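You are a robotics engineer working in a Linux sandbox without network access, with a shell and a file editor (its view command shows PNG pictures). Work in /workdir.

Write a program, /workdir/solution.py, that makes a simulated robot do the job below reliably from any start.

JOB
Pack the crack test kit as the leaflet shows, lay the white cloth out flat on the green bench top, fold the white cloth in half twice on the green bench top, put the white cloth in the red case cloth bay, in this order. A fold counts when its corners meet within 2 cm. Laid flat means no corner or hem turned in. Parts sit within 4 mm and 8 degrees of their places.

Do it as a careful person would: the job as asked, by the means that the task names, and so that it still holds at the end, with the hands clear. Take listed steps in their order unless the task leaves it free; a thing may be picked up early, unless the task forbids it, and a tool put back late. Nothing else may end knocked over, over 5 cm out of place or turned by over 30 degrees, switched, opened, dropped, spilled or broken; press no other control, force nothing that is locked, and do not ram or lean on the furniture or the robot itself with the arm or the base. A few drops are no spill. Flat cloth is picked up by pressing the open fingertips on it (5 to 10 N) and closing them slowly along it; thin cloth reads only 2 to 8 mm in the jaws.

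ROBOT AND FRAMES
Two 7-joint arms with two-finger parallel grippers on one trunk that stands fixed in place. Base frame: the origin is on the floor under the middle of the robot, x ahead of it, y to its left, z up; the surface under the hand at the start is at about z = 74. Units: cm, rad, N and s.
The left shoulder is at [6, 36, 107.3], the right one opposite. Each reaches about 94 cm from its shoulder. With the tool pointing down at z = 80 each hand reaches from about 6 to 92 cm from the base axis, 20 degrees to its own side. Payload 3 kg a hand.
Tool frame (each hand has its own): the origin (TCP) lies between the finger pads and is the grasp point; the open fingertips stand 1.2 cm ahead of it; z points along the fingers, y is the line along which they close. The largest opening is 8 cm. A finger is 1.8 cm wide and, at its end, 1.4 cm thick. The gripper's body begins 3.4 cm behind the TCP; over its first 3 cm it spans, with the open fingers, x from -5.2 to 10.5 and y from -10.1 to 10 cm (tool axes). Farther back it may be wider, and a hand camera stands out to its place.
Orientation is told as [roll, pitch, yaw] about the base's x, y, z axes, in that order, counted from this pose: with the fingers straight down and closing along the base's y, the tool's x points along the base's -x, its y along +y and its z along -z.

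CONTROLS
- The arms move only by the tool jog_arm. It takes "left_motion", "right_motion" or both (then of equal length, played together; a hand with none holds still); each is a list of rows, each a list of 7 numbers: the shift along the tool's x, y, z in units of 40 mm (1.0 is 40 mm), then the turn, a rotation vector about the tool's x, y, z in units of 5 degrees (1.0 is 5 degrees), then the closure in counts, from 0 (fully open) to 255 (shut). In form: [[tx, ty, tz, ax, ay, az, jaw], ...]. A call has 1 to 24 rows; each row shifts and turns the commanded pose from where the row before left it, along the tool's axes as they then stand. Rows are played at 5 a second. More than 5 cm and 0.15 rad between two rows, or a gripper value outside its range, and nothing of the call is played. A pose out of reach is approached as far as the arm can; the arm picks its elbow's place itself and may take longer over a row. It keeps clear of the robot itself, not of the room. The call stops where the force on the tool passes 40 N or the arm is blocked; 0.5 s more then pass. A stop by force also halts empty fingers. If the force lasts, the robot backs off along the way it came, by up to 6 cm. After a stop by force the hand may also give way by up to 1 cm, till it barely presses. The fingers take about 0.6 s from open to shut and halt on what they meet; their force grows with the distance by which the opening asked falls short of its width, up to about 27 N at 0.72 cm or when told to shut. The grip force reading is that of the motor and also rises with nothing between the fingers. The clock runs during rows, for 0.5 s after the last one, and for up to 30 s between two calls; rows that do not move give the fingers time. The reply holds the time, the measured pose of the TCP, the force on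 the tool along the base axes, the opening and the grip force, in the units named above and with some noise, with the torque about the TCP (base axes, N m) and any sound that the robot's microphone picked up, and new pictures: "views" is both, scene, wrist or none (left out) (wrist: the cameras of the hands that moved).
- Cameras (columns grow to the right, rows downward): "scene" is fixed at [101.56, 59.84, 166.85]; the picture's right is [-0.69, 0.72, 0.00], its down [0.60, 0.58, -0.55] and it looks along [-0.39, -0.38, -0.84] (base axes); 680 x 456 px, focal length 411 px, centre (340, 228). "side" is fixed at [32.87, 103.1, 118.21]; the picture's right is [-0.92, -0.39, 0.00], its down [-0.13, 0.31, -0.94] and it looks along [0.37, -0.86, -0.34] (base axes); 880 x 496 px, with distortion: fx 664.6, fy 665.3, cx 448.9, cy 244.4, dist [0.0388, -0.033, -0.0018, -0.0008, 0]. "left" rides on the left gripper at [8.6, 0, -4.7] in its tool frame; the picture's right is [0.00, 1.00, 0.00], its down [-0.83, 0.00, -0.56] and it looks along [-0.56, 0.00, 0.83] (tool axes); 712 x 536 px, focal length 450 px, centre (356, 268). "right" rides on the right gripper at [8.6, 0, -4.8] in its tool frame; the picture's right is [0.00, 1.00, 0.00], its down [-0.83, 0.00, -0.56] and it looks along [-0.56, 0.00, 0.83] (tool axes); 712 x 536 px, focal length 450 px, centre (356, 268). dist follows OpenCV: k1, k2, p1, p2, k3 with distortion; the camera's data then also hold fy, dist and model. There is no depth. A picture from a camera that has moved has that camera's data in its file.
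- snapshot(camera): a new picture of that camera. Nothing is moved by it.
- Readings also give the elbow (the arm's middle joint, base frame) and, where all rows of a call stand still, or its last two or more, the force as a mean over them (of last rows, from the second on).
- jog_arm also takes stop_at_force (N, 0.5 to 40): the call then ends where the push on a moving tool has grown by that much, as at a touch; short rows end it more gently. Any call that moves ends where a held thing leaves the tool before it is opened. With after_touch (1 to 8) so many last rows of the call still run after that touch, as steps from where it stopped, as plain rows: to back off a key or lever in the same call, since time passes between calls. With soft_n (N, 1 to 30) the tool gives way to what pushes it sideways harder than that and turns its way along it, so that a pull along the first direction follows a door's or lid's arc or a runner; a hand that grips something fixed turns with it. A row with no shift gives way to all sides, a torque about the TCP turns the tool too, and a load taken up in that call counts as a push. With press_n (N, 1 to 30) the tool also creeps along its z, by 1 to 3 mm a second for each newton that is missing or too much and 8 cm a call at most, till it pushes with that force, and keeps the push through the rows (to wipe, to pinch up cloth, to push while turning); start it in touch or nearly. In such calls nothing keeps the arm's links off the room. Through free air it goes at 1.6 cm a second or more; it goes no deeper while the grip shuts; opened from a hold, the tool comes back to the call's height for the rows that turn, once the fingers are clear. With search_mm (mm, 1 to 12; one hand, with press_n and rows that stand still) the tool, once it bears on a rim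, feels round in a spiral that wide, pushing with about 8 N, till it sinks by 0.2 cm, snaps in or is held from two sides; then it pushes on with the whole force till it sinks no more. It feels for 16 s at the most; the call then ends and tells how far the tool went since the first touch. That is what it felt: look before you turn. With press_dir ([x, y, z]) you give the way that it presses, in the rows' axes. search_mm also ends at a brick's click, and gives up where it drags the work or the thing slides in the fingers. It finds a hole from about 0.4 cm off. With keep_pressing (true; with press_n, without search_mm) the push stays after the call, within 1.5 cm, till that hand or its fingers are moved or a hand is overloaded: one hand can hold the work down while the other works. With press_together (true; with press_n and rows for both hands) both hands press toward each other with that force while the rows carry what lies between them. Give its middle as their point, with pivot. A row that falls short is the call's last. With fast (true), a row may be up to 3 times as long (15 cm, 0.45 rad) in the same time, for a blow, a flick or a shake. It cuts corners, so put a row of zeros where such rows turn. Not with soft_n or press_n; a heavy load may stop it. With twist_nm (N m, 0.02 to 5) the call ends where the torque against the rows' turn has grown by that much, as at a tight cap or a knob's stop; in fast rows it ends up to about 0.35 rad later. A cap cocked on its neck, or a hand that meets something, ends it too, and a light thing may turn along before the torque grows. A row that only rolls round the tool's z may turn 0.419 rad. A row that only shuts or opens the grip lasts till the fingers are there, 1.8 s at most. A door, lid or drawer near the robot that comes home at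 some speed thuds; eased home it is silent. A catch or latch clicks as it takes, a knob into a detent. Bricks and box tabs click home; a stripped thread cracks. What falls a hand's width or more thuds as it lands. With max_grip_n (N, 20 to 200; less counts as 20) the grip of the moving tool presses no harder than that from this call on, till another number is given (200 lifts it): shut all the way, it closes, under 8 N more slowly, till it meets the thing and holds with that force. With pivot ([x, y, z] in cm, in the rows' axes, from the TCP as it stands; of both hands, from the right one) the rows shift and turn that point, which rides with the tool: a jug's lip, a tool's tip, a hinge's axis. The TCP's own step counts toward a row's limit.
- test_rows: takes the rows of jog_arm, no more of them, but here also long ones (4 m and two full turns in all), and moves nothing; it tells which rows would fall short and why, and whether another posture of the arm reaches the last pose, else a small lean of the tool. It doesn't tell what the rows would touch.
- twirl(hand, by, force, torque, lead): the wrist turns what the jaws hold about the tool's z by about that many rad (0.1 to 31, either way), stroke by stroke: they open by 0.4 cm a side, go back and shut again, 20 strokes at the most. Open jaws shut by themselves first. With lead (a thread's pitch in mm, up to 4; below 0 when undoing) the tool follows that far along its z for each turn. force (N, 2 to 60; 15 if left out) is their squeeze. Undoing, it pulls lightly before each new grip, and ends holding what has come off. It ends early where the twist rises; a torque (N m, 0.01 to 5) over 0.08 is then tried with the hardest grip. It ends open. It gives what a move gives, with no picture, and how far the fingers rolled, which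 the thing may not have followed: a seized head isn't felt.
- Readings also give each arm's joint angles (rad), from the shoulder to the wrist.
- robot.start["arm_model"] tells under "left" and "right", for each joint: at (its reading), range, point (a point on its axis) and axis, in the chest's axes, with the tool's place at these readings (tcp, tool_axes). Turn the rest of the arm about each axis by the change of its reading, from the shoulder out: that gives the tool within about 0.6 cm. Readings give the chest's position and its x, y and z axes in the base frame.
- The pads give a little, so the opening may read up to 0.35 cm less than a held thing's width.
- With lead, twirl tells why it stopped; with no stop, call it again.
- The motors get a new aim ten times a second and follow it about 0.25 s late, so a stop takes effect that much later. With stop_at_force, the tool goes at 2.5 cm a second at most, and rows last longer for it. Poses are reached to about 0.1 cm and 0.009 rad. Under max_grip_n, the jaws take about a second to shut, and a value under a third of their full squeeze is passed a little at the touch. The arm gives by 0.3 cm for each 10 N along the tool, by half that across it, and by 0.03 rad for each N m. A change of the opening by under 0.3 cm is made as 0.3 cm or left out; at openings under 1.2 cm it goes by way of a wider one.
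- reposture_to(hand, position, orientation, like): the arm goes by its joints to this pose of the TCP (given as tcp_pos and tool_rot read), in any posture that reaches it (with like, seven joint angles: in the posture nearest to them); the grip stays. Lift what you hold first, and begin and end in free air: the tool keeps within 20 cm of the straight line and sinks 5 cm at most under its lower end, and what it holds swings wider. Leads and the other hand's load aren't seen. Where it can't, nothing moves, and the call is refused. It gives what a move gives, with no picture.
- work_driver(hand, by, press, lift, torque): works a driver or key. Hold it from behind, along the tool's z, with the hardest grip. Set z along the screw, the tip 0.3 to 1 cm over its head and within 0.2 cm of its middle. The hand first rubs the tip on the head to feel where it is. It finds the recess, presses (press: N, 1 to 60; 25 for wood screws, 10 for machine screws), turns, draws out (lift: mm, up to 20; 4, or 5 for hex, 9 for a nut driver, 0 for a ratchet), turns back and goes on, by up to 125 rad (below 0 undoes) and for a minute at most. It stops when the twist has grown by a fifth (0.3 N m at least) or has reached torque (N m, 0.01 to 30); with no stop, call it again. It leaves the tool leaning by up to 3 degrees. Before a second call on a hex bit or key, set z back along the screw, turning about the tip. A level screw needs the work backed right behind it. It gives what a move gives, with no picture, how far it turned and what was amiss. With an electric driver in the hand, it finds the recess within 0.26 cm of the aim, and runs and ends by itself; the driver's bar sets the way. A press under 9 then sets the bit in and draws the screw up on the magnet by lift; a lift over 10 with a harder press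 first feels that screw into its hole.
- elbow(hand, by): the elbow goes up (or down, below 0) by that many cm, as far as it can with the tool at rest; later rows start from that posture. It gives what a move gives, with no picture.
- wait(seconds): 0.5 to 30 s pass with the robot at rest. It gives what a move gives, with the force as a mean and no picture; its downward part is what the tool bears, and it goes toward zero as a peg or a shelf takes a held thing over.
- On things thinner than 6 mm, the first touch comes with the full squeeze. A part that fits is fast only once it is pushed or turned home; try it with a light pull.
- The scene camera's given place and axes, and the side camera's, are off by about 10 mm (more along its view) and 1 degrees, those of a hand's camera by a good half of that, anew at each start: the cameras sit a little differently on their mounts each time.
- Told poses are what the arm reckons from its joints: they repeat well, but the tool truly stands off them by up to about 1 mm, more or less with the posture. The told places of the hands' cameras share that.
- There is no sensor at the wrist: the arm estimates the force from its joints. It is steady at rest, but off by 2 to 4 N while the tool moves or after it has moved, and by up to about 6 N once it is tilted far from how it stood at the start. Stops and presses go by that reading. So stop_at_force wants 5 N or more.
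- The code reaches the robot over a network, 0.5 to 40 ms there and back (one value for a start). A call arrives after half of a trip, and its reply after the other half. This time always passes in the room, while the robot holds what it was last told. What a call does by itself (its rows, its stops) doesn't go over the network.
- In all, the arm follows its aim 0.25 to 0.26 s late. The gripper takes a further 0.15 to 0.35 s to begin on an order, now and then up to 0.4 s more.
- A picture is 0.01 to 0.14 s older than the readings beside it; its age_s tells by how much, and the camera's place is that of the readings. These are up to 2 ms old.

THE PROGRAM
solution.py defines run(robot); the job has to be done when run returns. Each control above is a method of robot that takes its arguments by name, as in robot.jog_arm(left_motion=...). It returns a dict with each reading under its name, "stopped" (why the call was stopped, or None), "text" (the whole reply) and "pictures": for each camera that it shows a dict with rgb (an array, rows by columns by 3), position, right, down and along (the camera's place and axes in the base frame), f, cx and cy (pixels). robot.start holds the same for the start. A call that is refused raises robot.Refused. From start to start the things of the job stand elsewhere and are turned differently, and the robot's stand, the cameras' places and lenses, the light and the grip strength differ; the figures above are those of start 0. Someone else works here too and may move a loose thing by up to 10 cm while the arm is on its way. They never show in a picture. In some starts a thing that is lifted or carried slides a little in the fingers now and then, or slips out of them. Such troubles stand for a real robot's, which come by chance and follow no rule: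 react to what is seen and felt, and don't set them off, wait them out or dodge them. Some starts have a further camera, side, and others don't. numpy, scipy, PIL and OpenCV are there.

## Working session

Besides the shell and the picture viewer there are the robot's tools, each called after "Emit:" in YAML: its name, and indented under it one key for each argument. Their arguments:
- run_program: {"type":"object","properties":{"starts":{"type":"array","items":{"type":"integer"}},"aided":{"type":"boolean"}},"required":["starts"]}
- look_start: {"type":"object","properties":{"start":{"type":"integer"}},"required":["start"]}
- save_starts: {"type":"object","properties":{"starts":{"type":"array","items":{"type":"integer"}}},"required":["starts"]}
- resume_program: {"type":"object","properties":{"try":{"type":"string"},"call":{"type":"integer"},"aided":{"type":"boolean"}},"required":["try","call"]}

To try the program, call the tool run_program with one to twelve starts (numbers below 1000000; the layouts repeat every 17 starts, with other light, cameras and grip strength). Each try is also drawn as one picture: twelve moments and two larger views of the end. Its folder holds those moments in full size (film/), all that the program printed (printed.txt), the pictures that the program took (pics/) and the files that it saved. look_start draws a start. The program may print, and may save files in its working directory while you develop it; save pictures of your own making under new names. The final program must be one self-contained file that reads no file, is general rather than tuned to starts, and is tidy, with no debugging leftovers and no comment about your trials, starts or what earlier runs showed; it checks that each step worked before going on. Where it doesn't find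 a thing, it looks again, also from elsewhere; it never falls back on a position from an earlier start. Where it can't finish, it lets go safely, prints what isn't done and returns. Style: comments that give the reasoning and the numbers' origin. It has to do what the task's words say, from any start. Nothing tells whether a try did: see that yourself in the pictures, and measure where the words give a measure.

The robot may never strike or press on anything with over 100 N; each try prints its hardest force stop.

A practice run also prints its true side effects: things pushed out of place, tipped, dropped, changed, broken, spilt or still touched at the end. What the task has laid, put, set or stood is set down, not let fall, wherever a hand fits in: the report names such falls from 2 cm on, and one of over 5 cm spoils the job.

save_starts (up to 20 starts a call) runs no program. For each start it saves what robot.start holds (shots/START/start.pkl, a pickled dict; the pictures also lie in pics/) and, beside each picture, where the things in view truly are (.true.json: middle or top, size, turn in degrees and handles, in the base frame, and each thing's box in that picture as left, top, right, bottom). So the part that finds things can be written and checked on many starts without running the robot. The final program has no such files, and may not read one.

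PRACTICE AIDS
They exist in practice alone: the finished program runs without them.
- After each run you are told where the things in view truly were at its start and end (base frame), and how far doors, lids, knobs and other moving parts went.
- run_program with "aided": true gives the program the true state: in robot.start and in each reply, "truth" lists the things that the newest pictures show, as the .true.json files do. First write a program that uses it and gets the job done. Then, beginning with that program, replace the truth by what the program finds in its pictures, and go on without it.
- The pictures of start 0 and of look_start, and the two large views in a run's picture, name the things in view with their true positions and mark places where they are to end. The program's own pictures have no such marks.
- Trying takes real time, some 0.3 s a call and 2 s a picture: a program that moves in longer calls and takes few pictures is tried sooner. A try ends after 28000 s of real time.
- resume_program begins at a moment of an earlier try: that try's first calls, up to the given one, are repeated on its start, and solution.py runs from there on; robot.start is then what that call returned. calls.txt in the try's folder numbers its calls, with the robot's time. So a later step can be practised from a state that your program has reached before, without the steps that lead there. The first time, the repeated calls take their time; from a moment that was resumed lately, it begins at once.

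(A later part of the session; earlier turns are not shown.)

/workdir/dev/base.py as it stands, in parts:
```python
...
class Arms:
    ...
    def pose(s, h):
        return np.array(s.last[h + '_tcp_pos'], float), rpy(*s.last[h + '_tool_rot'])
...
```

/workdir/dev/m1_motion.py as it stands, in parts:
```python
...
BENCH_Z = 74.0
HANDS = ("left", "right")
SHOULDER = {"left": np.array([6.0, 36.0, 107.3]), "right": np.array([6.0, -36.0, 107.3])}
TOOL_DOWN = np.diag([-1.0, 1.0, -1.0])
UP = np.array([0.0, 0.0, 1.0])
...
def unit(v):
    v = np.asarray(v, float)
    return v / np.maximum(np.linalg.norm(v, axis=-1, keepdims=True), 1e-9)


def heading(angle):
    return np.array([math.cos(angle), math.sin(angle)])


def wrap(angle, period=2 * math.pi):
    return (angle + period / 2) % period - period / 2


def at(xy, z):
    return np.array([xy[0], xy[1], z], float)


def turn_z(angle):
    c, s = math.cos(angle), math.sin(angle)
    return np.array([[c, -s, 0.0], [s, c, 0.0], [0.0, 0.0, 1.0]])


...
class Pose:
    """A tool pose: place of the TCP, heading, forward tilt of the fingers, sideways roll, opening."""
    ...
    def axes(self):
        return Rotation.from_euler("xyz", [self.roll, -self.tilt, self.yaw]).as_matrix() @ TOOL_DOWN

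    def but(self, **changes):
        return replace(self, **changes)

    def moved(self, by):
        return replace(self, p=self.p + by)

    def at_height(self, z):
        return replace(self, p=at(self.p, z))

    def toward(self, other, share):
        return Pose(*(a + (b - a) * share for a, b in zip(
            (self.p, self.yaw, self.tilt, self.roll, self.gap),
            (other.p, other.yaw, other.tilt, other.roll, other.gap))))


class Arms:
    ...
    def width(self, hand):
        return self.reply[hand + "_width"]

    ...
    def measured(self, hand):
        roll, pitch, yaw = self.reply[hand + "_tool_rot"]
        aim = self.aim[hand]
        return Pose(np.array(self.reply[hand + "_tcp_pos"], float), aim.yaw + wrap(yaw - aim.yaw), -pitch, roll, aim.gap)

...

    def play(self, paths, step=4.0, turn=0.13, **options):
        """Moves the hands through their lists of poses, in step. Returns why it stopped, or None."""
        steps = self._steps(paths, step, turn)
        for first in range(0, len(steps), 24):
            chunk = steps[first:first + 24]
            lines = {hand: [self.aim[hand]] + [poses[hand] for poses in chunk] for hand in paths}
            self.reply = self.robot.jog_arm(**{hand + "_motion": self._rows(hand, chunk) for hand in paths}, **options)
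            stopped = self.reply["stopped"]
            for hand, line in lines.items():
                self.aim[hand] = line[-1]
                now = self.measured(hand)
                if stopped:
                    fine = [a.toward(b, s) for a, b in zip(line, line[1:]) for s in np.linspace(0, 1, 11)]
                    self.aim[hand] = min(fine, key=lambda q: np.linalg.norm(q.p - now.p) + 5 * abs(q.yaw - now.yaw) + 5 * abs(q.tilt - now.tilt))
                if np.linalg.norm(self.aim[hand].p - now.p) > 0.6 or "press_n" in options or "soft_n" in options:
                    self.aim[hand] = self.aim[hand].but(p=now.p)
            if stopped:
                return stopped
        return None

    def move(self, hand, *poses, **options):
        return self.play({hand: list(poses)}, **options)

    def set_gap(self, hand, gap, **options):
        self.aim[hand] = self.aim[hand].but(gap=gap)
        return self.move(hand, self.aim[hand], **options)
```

View /workdir/runs/011_start0/film.png

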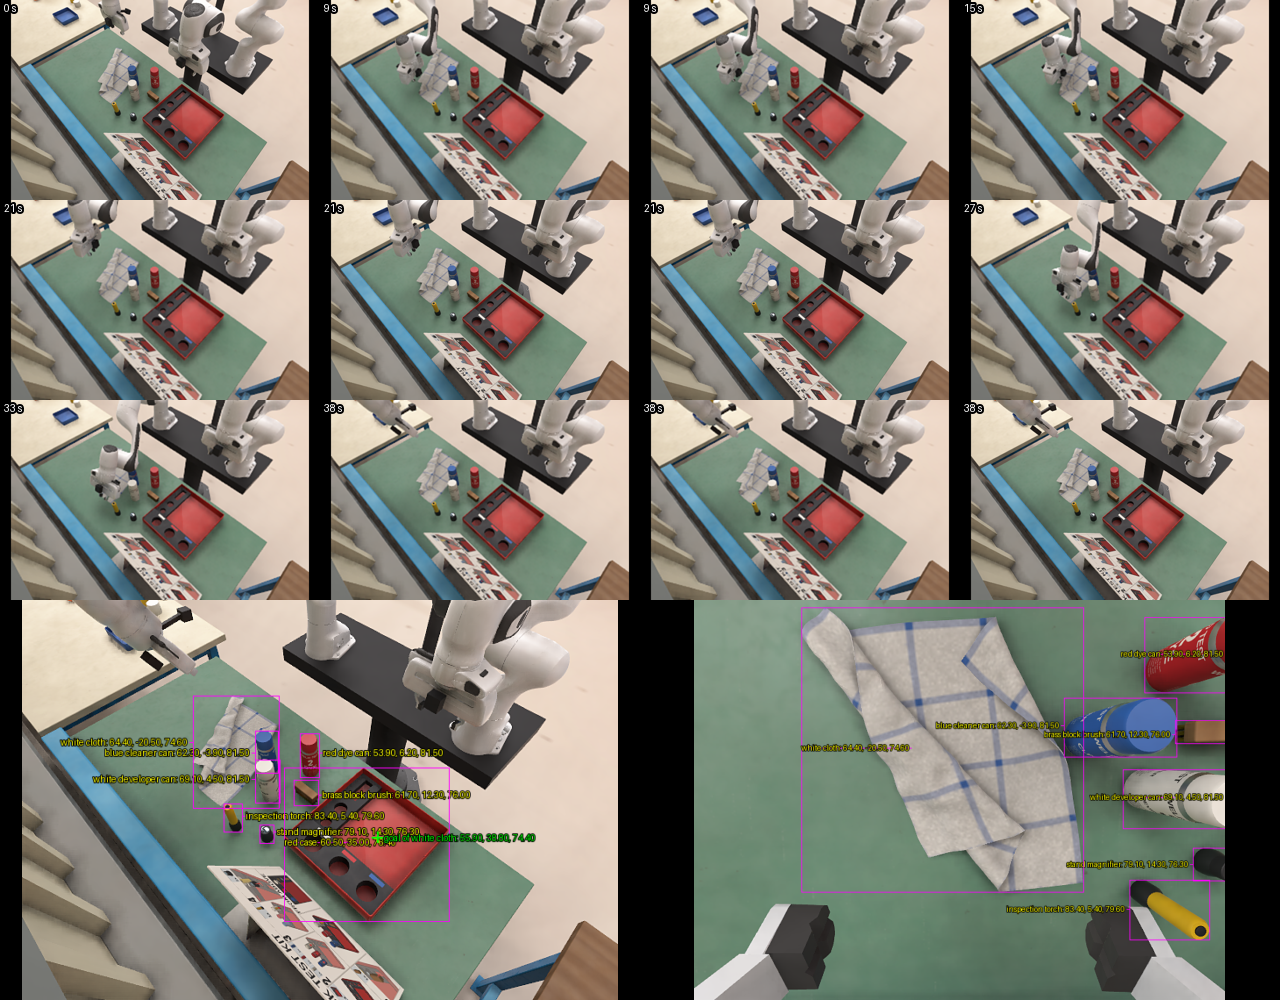

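```bash
cd /workdir
python3 - <<'E'
import re
s=open('dev/m1_motion.py').read()
old=s[s.index("                if np.linalg.norm(self.aim[hand].p - now.p) > 0.6"):s.index("            if stopped:\n                return stopped")]
new='''                self._follow(hand, now)
'''
s=s.replace(old,new)
s=s.replace('''    def play(self''','''    def _follow(self, hand, now):
        """Where the arm fell short or crept, later rows count from where it is. Errors under 0.25 cm
        and 0.013 rad are only the joints' friction, and the command itself is still the aim."""
        aim = self.aim[hand]
        if np.linalg.norm(aim.p - now.p) > 0.25:
            aim = aim.but(p=now.p)
        if Rotation.from_matrix(aim.axes.T @ now.axes).magnitude() > 0.013:
            aim = now.but(p=aim.p)
        self.aim[hand] = aim

    def play(self''')
open('dev/m1_motion.py','w').write(s)
E
cat > dev/m2_room.py <<'E'


# ---------------------------------------------------------------- reach and clearance

@dataclass(frozen=True)
class Column:
    """An obstacle that stands on the bench: a box with rounded corners, up to the height top."""
    middle: np.ndarray
    top: float
    half: tuple = (0.0, 0.0)
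    radius: float = 0.0
    yaw: float = 0.0

    def distance(self, points):
        local = np.abs((points[..., :2] - self.middle) @ turn_z(self.yaw)[:2, :2]) - self.half
        beside = np.linalg.norm(np.maximum(local, 0), axis=-1) + np.minimum(local.max(-1), 0) - self.radius
        above = points[..., 2] - self.top
        return np.hypot(np.maximum(beside, 0), np.maximum(above, 0)) + np.minimum(np.maximum(beside, above), 0)


def lattice(*axes):
    return np.stack(np.meshgrid(*axes, indexing="ij"), -1).reshape(-1, len(axes))


# The rigid part of the hand in the tool frame: body, connector, camera with its bracket.
HAND_POINTS = np.vstack([lattice([-1.7, 1.7], np.linspace(-10.3, 10.3, 11), [-3.4]),
                         lattice([-2.4, 2.4], np.linspace(-10.3, 10.3, 11), [-5.5, -9.5]),
                         lattice([-3.2, 3.2], np.linspace(-10.0, 10.0, 7), [-13.0]),
                         lattice([-5.2, -3.6], [-1.5, 0.0, 1.5], [-4.0, -6.3, -8.6]),
                         lattice([7.4, 9.2, 11.1], [-2.1, 0.0, 2.1], [-4.7, -6.7, -8.8]),
                         lattice([4.8], [-2.0, 2.0], [-7.0])])


def finger_points(gap):
    section = np.array([[0.0, 1.2], [1.4, 1.2], [1.4, -0.3], [2.0, -1.5], [2.6, -2.7]])
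    return np.array([[x, side * (gap / 2 + y), z] for x in (-0.9, 0.9) for side in (-1, 1) for y, z in section])


@dataclass(frozen=True)
class Posture:
    """Where the arm stands for a tool pose with its elbow up, from the link lengths of arm_model."""
    wrist: np.ndarray
    forearm: np.ndarray
    across: np.ndarray
    spare: float

    @staticmethod
    def of(hand, pose):
        axes, shoulder = pose.axes, SHOULDER[hand]
        fingers = axes[:, 2]
        flange = pose.p - 20.7 * fingers
        wrist = flange + 8.8 * unit(shoulder - flange)
        for _ in range(3):
            line = wrist - shoulder
            span = np.linalg.norm(line)
            # Upper arm 32.7 and forearm 39.3 form a triangle; the forearm's axis runs 0.21 rad steeper.
            drop = math.acos(np.clip((39.3 ** 2 + span ** 2 - 32.7 ** 2) / (2 * 39.3 * span), -1, 1)) + 0.21
            line = line / span
            forearm = math.cos(drop) * line - math.sin(drop) * unit(UP - line[2] * line)
            ahead = unit(forearm - (forearm @ fingers) * fingers)
            wrist = flange - 8.8 * ahead
        across = np.cross(ahead, fingers)
        twist = math.atan2(across @ axes[:, 0], across @ axes[:, 1])
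        twist = pose.yaw + wrap(twist - pose.yaw)
        twist *= 1 if hand == "left" else -1
        bend = math.acos(np.clip(forearm @ fingers, -1, 1))
        # Margins in cm (angles count 10 cm a rad): the stretched and the folded elbow, the ends of
        # the last joint, and a wrist that is neither straight (singular) nor folded onto the forearm.
        spare = min(71.0 - span, span - 27.0, 10 * (1.9 - twist), 10 * (twist + 3.45),
                    10 * (bend - 0.25), 10 * (2.25 - bend), 10 * (across @ np.cross(UP, line)))
        return Posture(wrist, forearm, across, spare)

    def balls(self):
        """Middles and radii that cover the wrist, its housing (13 cm to the arm's left) and the forearm."""
        offsets = [(0, 0, 5.6), (0, 4, 5.3), (0, 8.5, 5.0), (7, 8, 4.2), (14, 7, 4.0), (20, 3, 5.5), (27, 0, 6.0)]
        return (np.array([self.wrist - back * self.forearm + side * self.across for back, side, _ in offsets]),
                np.array([radius for _, _, radius in offsets]))


def clearance(hand, pose, columns, load=None):
    """The least distance of the arm, and of the load's points (tool frame), from the obstacles.
    Obstacles are solid down to the bench, so a clear pose can also be reached straight from above."""
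    local = np.vstack([HAND_POINTS, finger_points(pose.gap)] + ([] if load is None else [load]))
    middles, radii = Posture.of(hand, pose).balls()
    points = np.vstack([pose.p + local @ pose.axes.T, middles])
    radii = np.r_[np.zeros(len(local)), radii]
    least = min((points[:len(HAND_POINTS), 2] - BENCH_Z).min(), (middles[:, 2] - radii[len(local):]).min() - BENCH_Z)
    return min([least] + [(column.distance(points) - radii).min() for column in columns])


def reaches(hand, pose):
    return Posture.of(hand, pose).spare > 0
E
cat > dev/t_log.py <<'E'


import pickle
class Logged:
    def __init__(s, robot):
        s._r = robot; s.start = robot.start; s.Refused = robot.Refused; s.log = []; s.add('start', {}, robot.start)
    def add(s, name, k, r):
        e = {a: b for a, b in r.items() if a != 'pictures'}
        e['pictures'] = {c: {a: b for a, b in p.items() if a != 'rgb'} for c, p in (r.get('pictures') or {}).items()}
        s.log.append((name, k, e))
        if r.get('stopped'): print('  [%d] t=%s STOP %s' % (len(s.log) - 1, r.get('t'), r['stopped'][:160]))
    def __getattr__(s, name):
        def f(**k):
            r = getattr(s._r, name)(**k); s.add(name, k, r); return r
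        return f
    def save(s): pickle.dump(s.log, open('log.pkl', 'wb'))
E
python3 - <<'E'
exec(open('/workdir/dev/m1_motion.py').read()+open('/workdir/dev/m2_room.py').read())
import pickle,time
for s in (0,1,2,3,4,5):
    S=pickle.load(open(f'/workdir/shots/{s}/start.pkl','rb'))
    for h in HANDS:
        q=Pose(np.array(S[h+'_tcp_pos']),S[h+'_tool_rot'][2]); P=Posture.of(h,q)
        print(h,S[h+'_tcp_pos'],P.wrist.round(1),np.array(S['arm_model'][h]['point'][4])+[0,0,107.3],P.forearm.round(2),S['arm_model'][h]['axis'][4],P.across.round(2),round(P.spare,1))
for y in np.arange(-4,4,.5): print(y,[round(Posture.of(h,Pose(np.array([55,SHOULDER[h][1],90]),y)).spare,1) for h in HANDS],end='; ')
t=time.time(); [clearance('left',q,[Column(np.zeros(2),80)]*15) for _ in range(100)]; print((time.time()-t)/100)
E
```

```text
left [51.84, 25.98, 103.5] [ 43.2  27.9 124.2] [ 43.2   27.72 124.2 ] [ 0.79 -0.17 -0.58] [-0.7967, 0.1593, 0.583] [0.21 0.98 0.  ] 7.0
right [54.54, -23.27, 101.38] [ 46.  -25.5 122.1] [ 46.02 -25.46 122.08] [ 0.76  0.2  -0.62] [0.7606, 0.195, -0.6193] [-0.25  0.97  0.  ] 6.5
left [59.03, 16.58, 107.86] [ 50.8  19.6 128.6] [ 50.72  19.62 128.57] [ 0.84 -0.31 -0.45] [-0.8366, 0.3113, 0.4507] [0.34 0.94 0.  ] 8.5
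right [54.54, -35.74, 106.92] [ 45.7 -35.8 127.6] [ 45.73 -35.79 127.63] [ 0.86  0.   -0.5 ] [0.8635, 0.0043, -0.5044] [-0.01  1.    0.  ] 7.9
left [56.73, 27.07, 107.28] [ 48.1  28.6 128. ] [ 48.08  28.53 127.99] [ 0.86 -0.15 -0.49] [-0.8604, 0.1456, 0.4883] [0.17 0.98 0.  ] 8.1
right [53.27, -28.84, 100.35] [ 44.6 -30.2 121. ] [ 44.53 -30.08 121.04] [ 0.75  0.11 -0.65] [0.7538, 0.1071, -0.6483] [-0.15  0.99  0.  ] 6.2
left [52.09, 8.84, 98.87] [ 44.5  13.3 119.6] [ 44.51  13.34 119.56] [ 0.65 -0.39 -0.65] [-0.6517, 0.388, 0.6517] [0.51 0.86 0.  ] 6.1
right [43.91, -27.74, 106.96] [ 35.3 -29.6 127.7] [ 35.25 -29.19 127.66] [ 0.85  0.19 -0.48] [0.863, 0.1454, -0.4838] [-0.21  0.98  0.  ] 8.2
left [54.48, 24.67, 106.42] [ 45.9  26.7 127.1] [ 45.88  26.57 127.12] [ 0.84 -0.2  -0.51] [-0.8386, 0.1835, 0.5129] [0.23 0.97 0.  ] 7.8
right [53.45, -22.98, 103.7] [ 45.  -25.3 124.4] [ 44.96 -25.22 124.4 ] [ 0.79  0.22 -0.57] [0.7919, 0.209, -0.5738] [-0.26  0.96  0.  ] 7.1
left [50.07, 29.14, 100.19] [ 41.4  30.5 120.9] [ 41.37  30.34 120.88] [ 0.74 -0.12 -0.66] [-0.7462, 0.103, 0.6577] [0.15 0.99 0.  ] 6.0
right [57.96, -20.51, 100.42] [ 49.5 -23.  121.1] [ 49.54 -23.06 121.12] [ 0.75  0.22 -0.62] [0.7525, 0.2285, -0.6177] [-0.29  0.96  0.  ] 6.6
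-4.0 [3.5, np.float64(-3.8)]; -3.5 [3.5, np.float64(-8.8)]; -3.0 [np.float64(1.7), np.float64(-13.8)]; -2.5 [np.float64(-3.3), np.float64(-18.8)]; -2.0 [np.float64(-8.3), np.float64(-23.8)]; -1.5 [3.5, 3.5]; -1.0 [3.5, 3.5]; -0.5 [3.5, 3.5]; 0.0 [3.5, 3.5]; 0.5 [3.5, 3.5]; 1.0 [3.5, 3.5]; 1.5 [3.5, 3.5]; 2.0 [np.float64(-23.8), np.float64(-8.3)]; 2.5 [np.float64(-18.8), np.float64(-3.3)]; 3.0 [np.float64(-13.8), np.float64(1.7)]; 3.5 [np.float64(-8.8), 3.5]; 0.002290210723876953
```

```bash
cd /workdir && python3 - <<'E'
s=open('dev/m2_room.py').read()
s=s.replace("twist = math.atan2(across @ axes[:, 0], across @ axes[:, 1])","twist = math.atan2(-across @ axes[:, 0], across @ axes[:, 1])")
s+='''

def between(a, b):
    count = math.ceil(max(np.linalg.norm(b.p - a.p) / 2.0, abs(b.yaw - a.yaw) / 0.2, abs(b.tilt - a.tilt) / 0.2, 1))
    return [a.toward(b, i / count) for i in range(count + 1)]


def route(hand, start, goal, columns, load=None, margin=1.5):
    """Up, across and down: the lowest way that clears everything by the margin."""
    best = (-math.inf, None)
    for z in np.arange(min(start.p[2], goal.p[2]), 122.0, 1.5):
        ends = [q.at_height(max(z, q.p[2])) for q in (start, goal)]
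        least = math.inf
        for pose in between(*ends):
            least = min(least, clearance(hand, pose, columns, load))
            if least < min(margin, best[0]):
                break
        if least >= margin:
            return ends + [goal]
        best = max(best, (least, ends), key=lambda option: option[0])
    return best[1] + [goal]


CAMERA_PLACE = np.array([8.6, 0.0, -4.75])
CAMERA_AXIS = np.array([-0.556, 0.0, 0.831])
CAMERA_SLANT = 0.59


def looking(hand, xy, distance, yaw):
    """The pose from which the hand's camera sees xy in its middle, as steeply as the arm allows."""
    options = []
    for slant in sorted(np.arange(-0.4, 0.91, 0.05), key=abs):
        pose = Pose(np.zeros(3), yaw, slant - CAMERA_SLANT)
        pose = pose.but(p=at(xy, BENCH_Z) - pose.axes @ (CAMERA_PLACE + distance * CAMERA_AXIS))
        spare = Posture.of(hand, pose).spare
        if spare > 1:
            return pose
        options.append((spare, pose))
    return max(options, key=lambda option: option[0])[1]
'''
open('dev/m2_room.py','w').write(s)
E
cat > dev/t_pack2.py <<'E'


@dataclass(frozen=True)
class Kind:
    name: str
    height: float
    radius: float
    grip: float
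    width: float
    place: tuple
    rim: float
    length: float = 0.0

KINDS = [Kind('blue cleaner can', 15, 2.6, 13.3, 4.9, (11.87, 10.4), 78), Kind('red dye can', 15, 2.6, 13.3, 4.9, (11.87, .9), 78),
         Kind('white developer can', 15, 2.6, 13.3, 4.9, (11.87, -8.6), 78), Kind('inspection torch', 11.2, 1.6, 9.7, 2.4, (4.07, -11.42), 76.4),
         Kind('stand magnifier', 4.6, 1.85, 3.7, 2.9, (-2.13, -11.42), 76.4), Kind('brass block brush', 4, 1.3, 3.6, 2.6, (-10.92, -11.42), 76.4, 8)]

def column(k, p, yaw):
    return Column(np.array(p[:2]), p[2] + k.height, (4, 1.3), 0, yaw) if k.length else Column(np.array(p[:2]), p[2] + k.height, radius=k.radius)

def case_columns(c):
    return ([Column(c + [s * 16.35, 0], 78.8, (.15, 15.5)) for s in (-1, 1)] + [Column(c + [0, s * 15.35], 78.8, (16.5, .15)) for s in (-1, 1)]
            + [Column(c + [11.8, 0], 78, (4.6, 15.3)), Column(c + [-4.6, -11.4], 76.4, (11.7, 3.9))])

def leaflet_columns(m):
    return [Column(m + [k * 1.35, 0], 74 + (k + 1) * 5.3, (9.65 - k * 1.35, 21)) for k in range(5)]

def load_points(k, g, foot, yaw):
    if k.length: P = lattice([-4, 0, 4], [-1.3, 1.3], [0]) @ turn_z(yaw).T
    else: P = np.array([at(k.radius * heading(a), 0) for a in np.arange(8) * math.pi / 4])
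    return (foot + P - g.p) @ g.axes

def plan(h, k, foot, yaw0, c, others):
    cols = others + case_columns(c); az = math.atan2(*(foot - SHOULDER[h])[1::-1]); best = []
    home = at(c + k.place, 74.4)
    for tilt in sorted(np.arange(-.45, .91, .15), key=abs):
        if best and abs(tilt) * 2 > best[0][0] + 1: break
        def side(p, yaws, gap, lift):
            out = []
            for y in yaws:
                q = Pose(p + UP * k.grip, y, tilt, gap=gap)
                if min(Posture.of(h, q).spare, Posture.of(h, q.moved(UP * lift)).spare) <= 0: continue
                if clearance(h, q, case_columns(c)) < .15: continue
                cl = clearance(h, q, others)
                if cl > .3: out.append((3 * max(0, 2 - cl) ** 2 + .3 * abs(y - az), q))
            return out
        grid = np.arange(-3.9, 2, .2)
        a = side(foot, [yaw0 + n * math.pi for n in range(-2, 3)] if k.length else grid, k.width + 1.6, 12)
        b = side(home, [0, -math.pi] if k.length else grid, k.width + .8, 12)
        best += [(ca + cb + .3 * abs(qa.yaw - qb.yaw) + 2 * abs(tilt) + (tilt < 0) * .3, qa, qb) for ca, qa in a for cb, qb in b]
        best.sort(key=lambda o: o[0]); best = best[:1]
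    return best[0] if best else None

class Truth:
    def __init__(s, robot):
        s.r = robot; s.T = {t['name']: t for t in robot.start['truth']}
    def look(s, cam):
        r = s.r.snapshot(camera=cam); s.seen = {t['name']: t for t in r['truth']}; s.T.update(s.seen)
    def part(s, k):
        t = s.T[k.name]; return np.array(t['centre']) - UP * k.height / 2, wrap(math.radians(t['yaw'] + 90), math.pi)

def pack(robot, A, W):
    h = 'left'
    A.play({'left': [A.aim[h].at_height(112), looking(h, (50, 26), 48, 0)], 'right': [A.aim['right'].at_height(110), Pose(np.array([36., -52, 108]))]}); W.look(h)
    c = np.array(W.T['red case']['centre'][:2]); c = np.round((c - [.5, 0]) / 5) * 5 + [.5, 0]
    for off, d, yaw in [((4, -2), 38, 1.2), ((4, -2), 38, -.2), ((4, -4), 38, -1.6), ((10, -6), 40, -3.0), ((15, -32), 48, -3.3), ((-8, -32), 48, -3.1), ((0, -32), 48, -1.5)]:
        A.move(h, looking(h, c + off, d, yaw), turn=.145); W.look(h)
    leaf = leaflet_columns(np.array(W.T['test kit leaflet']['centre'][:2]))
    for k in KINDS:
        for attempt in range(4):
            W.look(h); W.look('scene')
            foot, yaw0 = W.part(k)
            others = leaf + [column(o, *W.part(o)) for o in KINDS if o != k]
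            if abs(foot[2] - 74) > .6: print('!! not upright', W.T[k.name]); return c, leaf
            pl = plan(h, k, foot, yaw0, c, others)
            if not pl: print('!! no plan', k.name); return c, leaf
            cost, g, q = pl; print(k.name, 't', A.reply['t'], 'cost %.2f' % cost, g.p.round(1), 'yaw %.2f %.2f tilt %.2f' % (g.yaw, q.yaw, g.tilt))
            cols = others + case_columns(c); hov = g.moved(UP * 6).but(gap=8)
            A.move(h, *route(h, A.aim[h], hov, cols + [column(k, foot, yaw0)], margin=3)); W.look(h)
            if np.linalg.norm(W.part(k)[0] - foot) > .3: print('!! moved', foot, W.part(k)[0]); continue
            if A.move(h, g.moved(UP * 4), g, step=1.5, stop_at_force=8): A.move(h, hov); continue
            W.look(h)
            if np.linalg.norm(W.part(k)[0] - foot) > .3: print('!! moved late', foot, W.part(k)[0]); A.move(h, hov); continue
            A.set_gap(h, 0); m = A.measured(h); local = m.axes.T @ (foot - m.p); local[1] = (m.axes.T @ (-UP * k.grip))[1]
            load = load_points(k, g, foot, yaw0); g = g.but(gap=0); q = q.but(gap=0); qh = q.at_height(k.rim + .4 + k.grip)
            if A.move(h, g.moved(UP * 2), step=1): W.look(h); A.set_gap(h, 8); A.move(h, hov); continue
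            W.look(h); print('   lifted', W.part(k)[0].round(2), A.width(h))
            way = route(h, A.aim[h], qh.moved(UP * 1.2), cols, load); print('   carry foot z %.1f' % (way[0].p[2] - k.grip))
            if A.move(h, *way, step=3) or A.width(h) < 1:
                W.look(h); A.set_gap(h, 8); A.move(h, A.aim[h].at_height(105)); W.look(h); print('!! lost', W.T[k.name]); continue
            A.move(h, qh, step=1)
            for i in range(4):
                m = A.measured(h); e = c + k.place - (m.p + m.axes @ local)[:2]
                if np.linalg.norm(e) < 0.06: break
                A.move(h, A.aim[h].moved(at(e * .7, 0)))
            W.look(h); m = A.measured(h); print('   hover', i, (W.part(k)[0] - (m.p + m.axes @ local)).round(2), A.width(h))
            A.move(h, A.aim[h].at_height(74.1 + k.grip), step=0.25, stop_at_force=6); left = A.measured(h).p[2] - 74.4 - k.grip; print('   left %.2f' % left)
            if left > .5:
                W.look(h); A.move(h, A.aim[h], A.aim[h], press_n=10, search_mm=4, press_dir=[float(v) for v in A.aim[h].axes.T @ -UP]); print('   search', A.measured(h).p[2] - 74.4 - k.grip, A.reply['text'][-200:])
            A.set_gap(h, k.width + .8); A.move(h, A.aim[h].moved(UP * 6), step=2); W.look(h); print('   put', (W.part(k)[0] - at(c + k.place, 74.4)).round(2))
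            A.move(h, *route(h, A.aim[h], looking(h, c + [3, -26], 42, -1.3), cols + [column(k, *W.part(k))], margin=3))
            break
    return c, leaf
E
cat > dev/t1.py <<'E'

def run(robot):
    robot = Logged(robot)
    try:
        A = Arms(robot); W = Truth(robot); pack(robot, A, W)
    finally:
        robot.save()
E
cat dev/m1_motion.py dev/m2_room.py dev/t_log.py dev/t_pack2.py dev/t1.py > solution.py
python3 - <<'E'
exec(open('/workdir/solution.py').read())
import pickle,time,json,glob
for s in range(17):
    T={}
    for f in sorted(glob.glob(f'shots/{s}/pics/*.true.json')):
        d=json.load(open(f)); d=d if isinstance(d,list) else d.get('things',d)
        for t in d: T.setdefault(t['name'],t)
    c=np.array(T['red case']['centre'][:2]); leaf=leaflet_columns(np.array(T['test kit leaflet']['centre'][:2]) if 'test kit leaflet' in T else c+[30,8])
    P={k:(np.array(T[k.name]['centre'])-UP*k.height/2,wrap(math.radians(T[k.name]['yaw']+90),math.pi)) for k in KINDS if k.name in T}
    out=[];t=time.time()
    for k in list(P):
        pl=plan('left',k,*P[k],c,leaf+[column(o,*P[o]) for o in P if o!=k])
        out.append('NONE' if not pl else '%.1f(%.1f %.1f t%.2f)'%(pl[0],pl[1].yaw,pl[2].yaw,pl[1].tilt)); P[k]=(at(c+k.place,74.4),0)
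    print(s,' '.join(out),'%.1fs'%(time.time()-t), [round(Posture.of('left',looking('left',c+off,d,yaw)).spare) for off, d, yaw in [((4, -2), 38, 1.2), ((4, -2), 38, -.2), ((4, -4), 38, -1.6), ((10, -6), 40, -3.0), ((15, -32), 48, -3.3), ((-8, -32), 48, -3.1), ((0, -32), 48, -1.5),((3,-26),42,-1.3)]])
E
```

```text
0 0.5(-0.3 -0.5 t0.15) 0.4(-0.7 -0.7 t0.15) 0.4(-0.7 -0.7 t0.15) 1.0(-0.3 0.3 t0.30) 3.3(-1.5 -2.3 t-0.30) 1.8(1.6 0.0 t-0.15) 5.9s [8, 1, 8, 1, 3, 5, 2, 3]
1 0.3(-0.7 -0.7 t0.15) 0.3(-0.7 -0.7 t0.15) 0.3(-0.7 -0.7 t0.15) 1.3(-0.7 0.3 t0.30) 4.1(-0.5 -2.3 t-0.30) 1.8(1.0 0.0 t-0.15) 6.0s [8, 4, 8, 1, 4, 6, 2, 2]
2 0.3(-0.5 -0.5 t-0.00) 0.4(-0.5 -0.7 t-0.00) 0.3(-0.7 -0.7 t0.15) 1.1(-0.5 0.3 t0.30) 3.1(-2.3 -2.3 t-0.30) 1.8(-1.9 0.0 t-0.15) 6.1s [8, 4, 8, 1, 4, 6, 2, 2]
3 0.4(-0.9 -0.9 t0.15) 0.3(-0.7 -0.7 t0.15) 0.3(-0.7 -0.7 t0.15) 1.1(-0.5 0.3 t0.30) 3.1(-2.3 -2.3 t-0.30) 1.2(0.0 0.0 t-0.15) 5.9s [8, 5, 8, 2, 5, 7, 2, 3]
4 0.4(-0.7 -0.7 t0.15) 0.4(-0.7 -0.7 t0.15) 0.4(-0.7 -0.7 t0.15) 1.1(-0.3 0.3 t0.30) 3.2(-2.3 -2.3 t-0.30) 1.7(1.0 0.0 t-0.15) 6.3s [8, 4, 8, 1, 4, 6, 2, 2]
5 0.3(-0.5 -0.5 t0.15) 0.4(-0.7 -0.7 t0.15) 0.3(-0.7 -0.7 t0.15) 1.3(-0.3 -0.3 t0.15) 3.2(-1.1 -2.3 t-0.30) 0.9(-0.3 0.0 t-0.15) 6.0s [8, 4, 8, 2, 3, 5, 3, 4]
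6 0.3(-0.5 -0.5 t0.15) 0.3(-0.7 -0.7 t0.15) 0.5(-0.7 -0.7 t0.15) 1.1(-0.1 0.3 t0.30) 3.1(-2.3 -2.3 t-0.30) 1.2(0.8 0.0 t-0.00) 6.2s [8, 1, 8, 1, 3, 5, 2, 3]
7 0.3(-0.7 -0.7 t0.15) 0.4(-0.7 -0.7 t-0.00) 0.4(-0.7 -0.7 t0.15) 1.1(-0.5 0.3 t0.30) 3.5(-2.9 -2.3 t-0.30) 1.6(1.0 0.0 t-0.15) 6.2s [8, 4, 8, 1, 4, 6, 2, 2]
8 0.3(-0.5 -0.5 t0.15) 0.6(-0.9 -0.9 t-0.00) 0.4(-0.7 -0.7 t0.15) 1.0(-0.5 -0.5 t0.30) 2.2(-0.3 0.9 t0.30) 0.9(-1.0 0.0 t-0.00) 6.2s [7, 1, 8, 1, 4, 4, 2, 2]
9 0.3(-0.5 -0.5 t0.15) 0.5(-0.5 -0.7 t-0.00) 0.5(-0.7 -0.7 t0.15) NONE 3.2(-2.3 -2.3 t-0.30) 0.6(-0.2 0.0 t-0.00) 9.5s [8, 1, 8, 1, 3, 5, 2, 3]
10 0.4(-0.9 -0.9 t0.15) 0.4(-0.9 -0.9 t0.15) 0.4(-0.7 -0.7 t0.15) 1.2(0.1 0.3 t0.30) 3.0(-2.3 -2.3 t-0.30) 1.1(-0.8 0.0 t-0.15) 13.4s [8, 5, 8, 1, 4, 7, 1, 2]
11 0.3(-0.7 -0.7 t0.15) 1.5(-0.3 0.3 t0.45) 0.4(-0.7 -0.7 t0.15) 1.3(-0.5 0.3 t0.30) 3.0(-2.3 -2.3 t-0.30) 12.9(-1.3 -3.1 t0.15) 14.2s [8, 1, 8, 2, 5, 6, 2, 2]
12 0.3(-0.7 -0.7 t0.15) 0.5(-0.7 -0.7 t0.15) 0.5(-0.7 -0.7 t0.15) 1.0(-0.3 0.3 t0.30) 3.2(-1.1 -2.3 t-0.30) 0.8(0.2 0.0 t-0.00) 14.8s [8, 1, 8, 1, 3, 5, 2, 3]
13 0.3(-0.9 -0.9 t0.15) 0.3(-0.7 -0.7 t0.15) 1.3(0.7 0.3 t0.30) 1.1(-0.5 0.3 t0.30) 3.3(-2.7 -2.3 t-0.30) 1.4(0.5 0.0 t-0.15) 11.9s [8, 5, 8, 2, 5, 7, 2, 3]
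14 0.3(-0.5 -0.5 t0.15) 0.3(-1.1 -1.1 t-0.00) 0.4(-0.7 -0.7 t0.15) 1.0(-0.1 -0.3 t0.30) 3.0(-2.3 -2.3 t-0.30) 2.7(-1.7 0.0 t-0.30) 11.3s [8, 6, 8, 1, 3, 6, 4, 5]
15 0.3(-0.3 -0.3 t0.15) 0.4(-0.7 -0.7 t0.15) 0.7(-0.1 -0.7 t0.15) 1.2(0.3 0.5 t0.30) 3.2(-2.3 -2.3 t-0.30) 1.1(0.4 0.0 t-0.15) 11.8s [8, 4, 8, 1, 2, 5, 4, 5]
16 0.3(-0.7 -0.7 t0.15) 0.4(-0.7 -0.7 t0.15) 1.1(-0.3 0.3 t0.30) 1.3(-0.7 0.3 t0.30) 3.1(-2.3 -2.3 t-0.30) 2.0(-0.6 0.0 t-0.30) 11.7s [8, 3, 8, 1, 4, 5, 2, 2]
```

```bash
cd /workdir && python3 - <<'E'
s=open('dev/m1_motion.py').read()
s=s.replace('''        return Rotation.from_euler("xyz", [self.roll, -self.tilt, self.yaw]).as_matrix() @ TOOL_DOWN''','''        angles = np.stack(np.broadcast_arrays(self.roll, -self.tilt, self.yaw), -1)
        return Rotation.from_euler("xyz", angles).as_matrix() @ TOOL_DOWN''')
open('dev/m1_motion.py','w').write(s)
s=open('dev/m2_room.py').read()
a=s.index('@dataclass(frozen=True)\nclass Posture'); b=s.index('CAMERA_PLACE =')
s=s[:a]+'''def dot(a, b):
    return (a * b).sum(-1)


class Postures:
    """How an arm stands, elbow up, for each of a list of tool poses (link lengths from arm_model)."""

    def __init__(self, hand, poses):
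        p, yaw, tilt, roll = (np.array(v) for v in zip(*((q.p, q.yaw, q.tilt, q.roll) for q in poses)))
        self.p, self.axes, self.gap = p, Pose(p, yaw, tilt, roll).axes, max(q.gap for q in poses)
        fingers = self.axes[..., 2]
        flange = p - 20.7 * fingers
        wrist = flange + 8.8 * unit(SHOULDER[hand] - flange)
        for _ in range(3):
            span = np.linalg.norm(wrist - SHOULDER[hand], axis=-1)
            line = unit(wrist - SHOULDER[hand])
            left = unit(np.cross(UP, line))
            # Upper arm (32.7) and forearm (39.3) form a triangle; the forearm's axis is 0.21 rad steeper.
            drop = np.arccos(np.clip((39.3 ** 2 + span ** 2 - 32.7 ** 2) / (78.6 * span), -1, 1))[:, None] + 0.21
            forearm = np.cos(drop) * line - np.sin(drop) * np.cross(line, left)
            hinge = np.cross(forearm, fingers)
            # The wrist's hinge is square to forearm and fingers. It stays level when they are in line.
            level = np.abs(dot(fingers, left)) < 0.15
            across = unit(np.where(level[:, None], left - dot(left, fingers)[:, None] * fingers, hinge))
            wrist = flange - 8.8 * np.cross(fingers, across)
        twist = yaw + wrap(np.arctan2(-dot(across, self.axes[..., 0]), dot(across, self.axes[..., 1])) - yaw)
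        twist *= 1 if hand == "left" else -1
        bend = np.arctan2(dot(hinge, across), dot(forearm, fingers))
        # Margins in cm (a rad counts 10): elbow stretched or folded, the last joint's ends, wrist bent
        # too far either way, and a hinge that stands on end.
        self.spare = np.min([71.3 - span, span - 27.0, 10 * (1.9 - twist), 10 * (twist + 3.45), 10 * (2.25 - bend),
                             10 * (bend - np.where(level, -0.3, 0.3)), 10 * dot(across, left) - 2], axis=0)
        # Balls that cover the wrist, its housing (13 cm to the arm's left) and the forearm.
        back, side, self.radii = np.array([(0, 0, 5.6), (0, 4, 5.3), (0, 8.5, 5.0), (7, 8, 4.2), (14, 7, 4.0),
                                           (20, 3, 5.5), (27, 0, 6.0)]).T
        self.balls = wrist[:, None] - back[:, None] * forearm[:, None] + side[:, None] * across[:, None]

    def clearance(self, columns, load=None):
        """The least distance of the arm, and of a load's points (tool frame), from the obstacles.
        These are solid down to the bench, so a clear pose can also be reached straight from above."""
        local = np.vstack([HAND_POINTS, finger_points(self.gap)] + ([] if load is None else [load]))
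        points = np.concatenate([self.p[:, None] + local @ self.axes.transpose(0, 2, 1), self.balls], 1)
        radii = np.r_[np.zeros(len(local)), self.radii]
        over_bench = points[:, :len(HAND_POINTS), 2].min(1) - BENCH_Z
        return np.min([over_bench] + [(column.distance(points) - radii).min(1) for column in columns], axis=0)


def between(a, b):
    count = math.ceil(max(np.linalg.norm(b.p - a.p) / 2.0, abs(b.yaw - a.yaw) / 0.2, abs(b.tilt - a.tilt) / 0.2, 1))
    return [a.toward(b, i / count) for i in range(count + 1)]


def route(hand, start, goal, columns, load=None, margin=1.5):
    """Up, across and down: the lowest way that clears everything by the margin."""
    options = []
    for z in np.arange(min(start.p[2], goal.p[2]), max(start.p[2], goal.p[2], 120.0) + 1, 1.5):
        ends = [q.at_height(max(z, q.p[2])) for q in (start, goal)]
        options.append((Postures(hand, between(*ends)).clearance(columns, load).min(), ends))
        if options[-1][0] >= margin:
            break
    return max(options, key=lambda option: option[0])[1] + [goal]


'''+s[b:]
a=s.index('    options = []\n    for slant')
s=s[:a]+'''    poses = [Pose(np.zeros(3), yaw, slant - CAMERA_SLANT) for slant in sorted(np.arange(-0.4, 0.91, 0.05), key=abs)]
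    poses = [q.but(p=at(xy, BENCH_Z) - q.axes @ (CAMERA_PLACE + distance * CAMERA_AXIS)) for q in poses]
    return poses[np.argmax(np.minimum(Postures(hand, poses).spare, 1.0))]
'''
open('dev/m2_room.py','w').write(s)
s=open('dev/t_pack2.py').read()
a=s.index('def plan('); b=s.index('class Truth')
s=s[:a]+'''def plan(h, k, foot, yaw0, c, others, spot=None):
    az = math.atan2(*(foot - SHOULDER[h])[1::-1]); best = []
    home = at(c + k.place, 74.4) if spot is None else at(spot, 74)
    for tilt in sorted(np.arange(-3, 7) * .15, key=abs):
        if best and abs(tilt) * 2 > best[0][0]: break
        def side(p, yaws, gap, lift):
            Q = [Pose(p + UP * k.grip, y, tilt, gap=gap) for y in yaws]; P = Postures(h, Q); cl = P.clearance(others)
            ok = (P.spare > 0) & (Postures(h, [q.moved(UP * lift) for q in Q]).spare > 0) & (P.clearance(case_columns(c)) > .15) & (cl > .3)
            return [(3 * max(0, 2 - d) ** 2 + .3 * abs(q.yaw - az), q) for q, d, o in zip(Q, cl, ok) if o]
        grid = np.arange(-4.1, 4.1, .2)
        a = side(foot, [yaw0 + n * math.pi for n in range(-2, 3)] if k.length else grid, k.width + 1.6, 12)
        b = side(home, [0, -math.pi] if k.length and spot is None else grid, k.width + .8, 12)
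        best += [(ca + cb + .3 * abs(qa.yaw - qb.yaw) + 2 * abs(tilt) + (tilt < 0) * .3, qa, qb) for ca, qa in a for cb, qb in b]
        best.sort(key=lambda o: o[0]); best = best[:1]
    return best[0] if best else None

'''+s[b:]
open('dev/t_pack2.py','w').write(s)
E
cat dev/m1_motion.py dev/m2_room.py dev/t_log.py dev/t_pack2.py dev/t1.py > solution.py
cat > dev/test_plan.py <<'E'
exec(open('/workdir/solution.py').read())
import pickle,time,json,glob
for s in range(17):
    T={}
    for f in sorted(glob.glob(f'shots/{s}/pics/*.true.json')):
        d=json.load(open(f)); d=d if isinstance(d,list) else d.get('things',d)
        for t in d: T.setdefault(t['name'],t)
    c=np.array(T['red case']['centre'][:2]); leaf=leaflet_columns(np.array(T['test kit leaflet']['centre'][:2]) if 'test kit leaflet' in T else c+[30,8])
    P={k:(np.array(T[k.name]['centre'])-UP*k.height/2,wrap(math.radians(T[k.name]['yaw']+90),math.pi)) for k in KINDS if k.name in T}
    out=[];t=time.time()
    for k in list(P):
        pl=plan('left',k,*P[k],c,leaf+[column(o,*P[o]) for o in P if o!=k])
        if not pl or pl[0]>5: print('   ',k.name,P[k],c,leaf[0].middle)
        out.append('NONE' if not pl else '%.1f(%.1f %.1f t%.2f)'%(pl[0],pl[1].yaw,pl[2].yaw,pl[1].tilt)); P[k]=(at(c+k.place,74.4),0)
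    print(s,' '.join(out),'%.1fs'%(time.time()-t))
E
python3 dev/test_plan.py
```

```text
0 0.3(-0.1 -0.5 t0.00) 0.1(-0.7 -0.7 t0.00) 0.1(-0.7 -0.7 t0.00) 0.7(-0.3 -0.3 t0.30) 3.2(0.9 -0.5 t0.45) 2.8(1.6 0.0 t-0.30) 1.4s
1 0.0(-0.7 -0.7 t0.00) 0.0(-0.7 -0.7 t0.00) 0.0(-0.7 -0.7 t0.00) 0.9(-0.7 -0.3 t0.30) 3.3(-3.7 -0.9 t0.30) 1.3(-2.1 0.0 t0.00) 1.4s
2 0.0(-0.5 -0.5 t0.00) 0.1(-0.5 -0.7 t0.00) 0.0(-0.7 -0.7 t0.00) 0.7(-0.5 -0.3 t0.30) 3.1(-1.5 -2.3 t-0.30) 1.2(-1.9 0.0 t0.00) 1.2s
3 0.1(-0.9 -0.9 t0.00) 0.0(-0.7 -0.7 t0.00) 0.0(-0.7 -0.7 t0.00) 0.8(-0.5 -0.3 t0.30) 1.6(-1.1 -0.9 t0.30) 0.6(0.0 0.0 t0.00) 1.1s
4 0.3(-0.3 -0.7 t0.00) 0.1(-0.7 -0.7 t0.00) 0.1(-0.7 -0.7 t0.00) 0.7(-0.3 -0.3 t0.30) 3.2(-2.3 -2.3 t-0.30) 1.1(1.0 0.0 t0.00) 1.2s
5 0.0(-0.5 -0.5 t0.00) 0.1(-0.7 -0.7 t0.00) 0.0(-0.7 -0.7 t0.00) 0.7(-0.3 -0.3 t0.30) 3.2(-1.1 -2.3 t-0.30) 0.3(-0.3 0.0 t0.00) 1.1s
6 0.0(-0.5 -0.5 t0.00) 0.0(-0.7 -0.7 t0.00) 0.2(-0.7 -0.7 t0.00) 0.7(-0.3 -0.3 t0.30) 2.5(-0.3 -0.5 t0.45) 0.9(0.8 0.0 t0.00) 1.0s
7 0.0(-0.7 -0.7 t0.00) 0.1(-0.7 -0.7 t0.00) 0.1(-0.5 -0.7 t0.00) 0.8(-0.5 -0.3 t0.30) 1.6(-0.5 -0.9 t0.30) 1.0(1.0 0.0 t0.00) 0.8s
8 0.0(-0.5 -0.5 t0.00) 0.3(-0.9 -0.9 t0.00) 0.1(-0.7 -0.7 t0.00) 0.7(-0.3 -0.3 t0.30) 1.4(-0.3 -0.1 t0.45) 0.6(-1.0 0.0 t0.00) 0.7s
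9 0.0(-0.5 -0.5 t0.00) 0.2(-0.5 -0.7 t0.00) 0.2(-0.7 -0.7 t0.00) 1.6(-0.3 -0.5 t0.75) 2.4(-0.5 -0.5 t0.45) 0.3(-0.2 0.0 t0.00) 1.3s
10 0.2(-0.7 -0.7 t0.00) 0.1(-0.9 -0.9 t0.00) 0.1(-0.7 -0.7 t0.00) 0.8(-0.5 -0.3 t0.30) 1.5(-0.9 -0.9 t0.30) 0.5(-0.8 0.0 t0.00) 0.7s
    brass block brush (array([75.2, -3.6, 74. ]), -1.2740903539558603) [60.5 20. ] [91.  25.3]
11 0.0(-0.7 -0.7 t0.00) 1.5(-0.3 0.3 t0.45) 0.1(-0.7 -0.7 t0.00) 1.0(-0.9 -0.3 t0.30) 1.4(-0.9 -0.9 t0.30) 9.6(-1.3 0.0 t0.15) 1.6s
12 0.0(-0.7 -0.7 t0.00) 0.2(-0.7 -0.7 t0.00) 0.2(-0.7 -0.7 t0.00) 0.6(-0.3 -0.3 t0.30) 3.0(0.5 -0.5 t0.45) 0.5(0.2 0.0 t0.00) 0.9s
13 0.0(-0.9 -0.9 t0.00) 0.0(-0.7 -0.7 t0.00) 1.3(0.7 0.3 t0.30) 0.8(-0.5 -0.3 t0.30) 1.5(-0.9 -0.9 t0.30) 0.8(0.5 0.0 t0.00) 1.1s
14 0.0(-0.5 -0.5 t0.00) 0.0(-1.1 -1.1 t0.00) 0.1(-0.7 -0.7 t0.00) 0.9(-0.7 -0.3 t0.30) 4.0(-0.7 -0.7 t0.15) 2.7(-1.7 0.0 t-0.30) 0.9s
15 0.0(-0.3 -0.3 t0.00) 0.1(-0.7 -0.7 t0.00) 0.4(-0.1 -0.7 t0.00) 1.0(0.3 0.3 t0.30) 4.0(-0.7 -0.7 t0.15) 0.5(0.4 0.0 t0.00) 1.0s
16 0.0(-0.7 -0.7 t0.00) 0.1(-0.7 -0.7 t0.00) 0.4(-0.7 -0.7 t0.15) 0.9(-0.7 -0.3 t0.30) 1.5(-0.5 -0.1 t0.45) 2.0(-0.6 0.0 t-0.30) 1.0s
```

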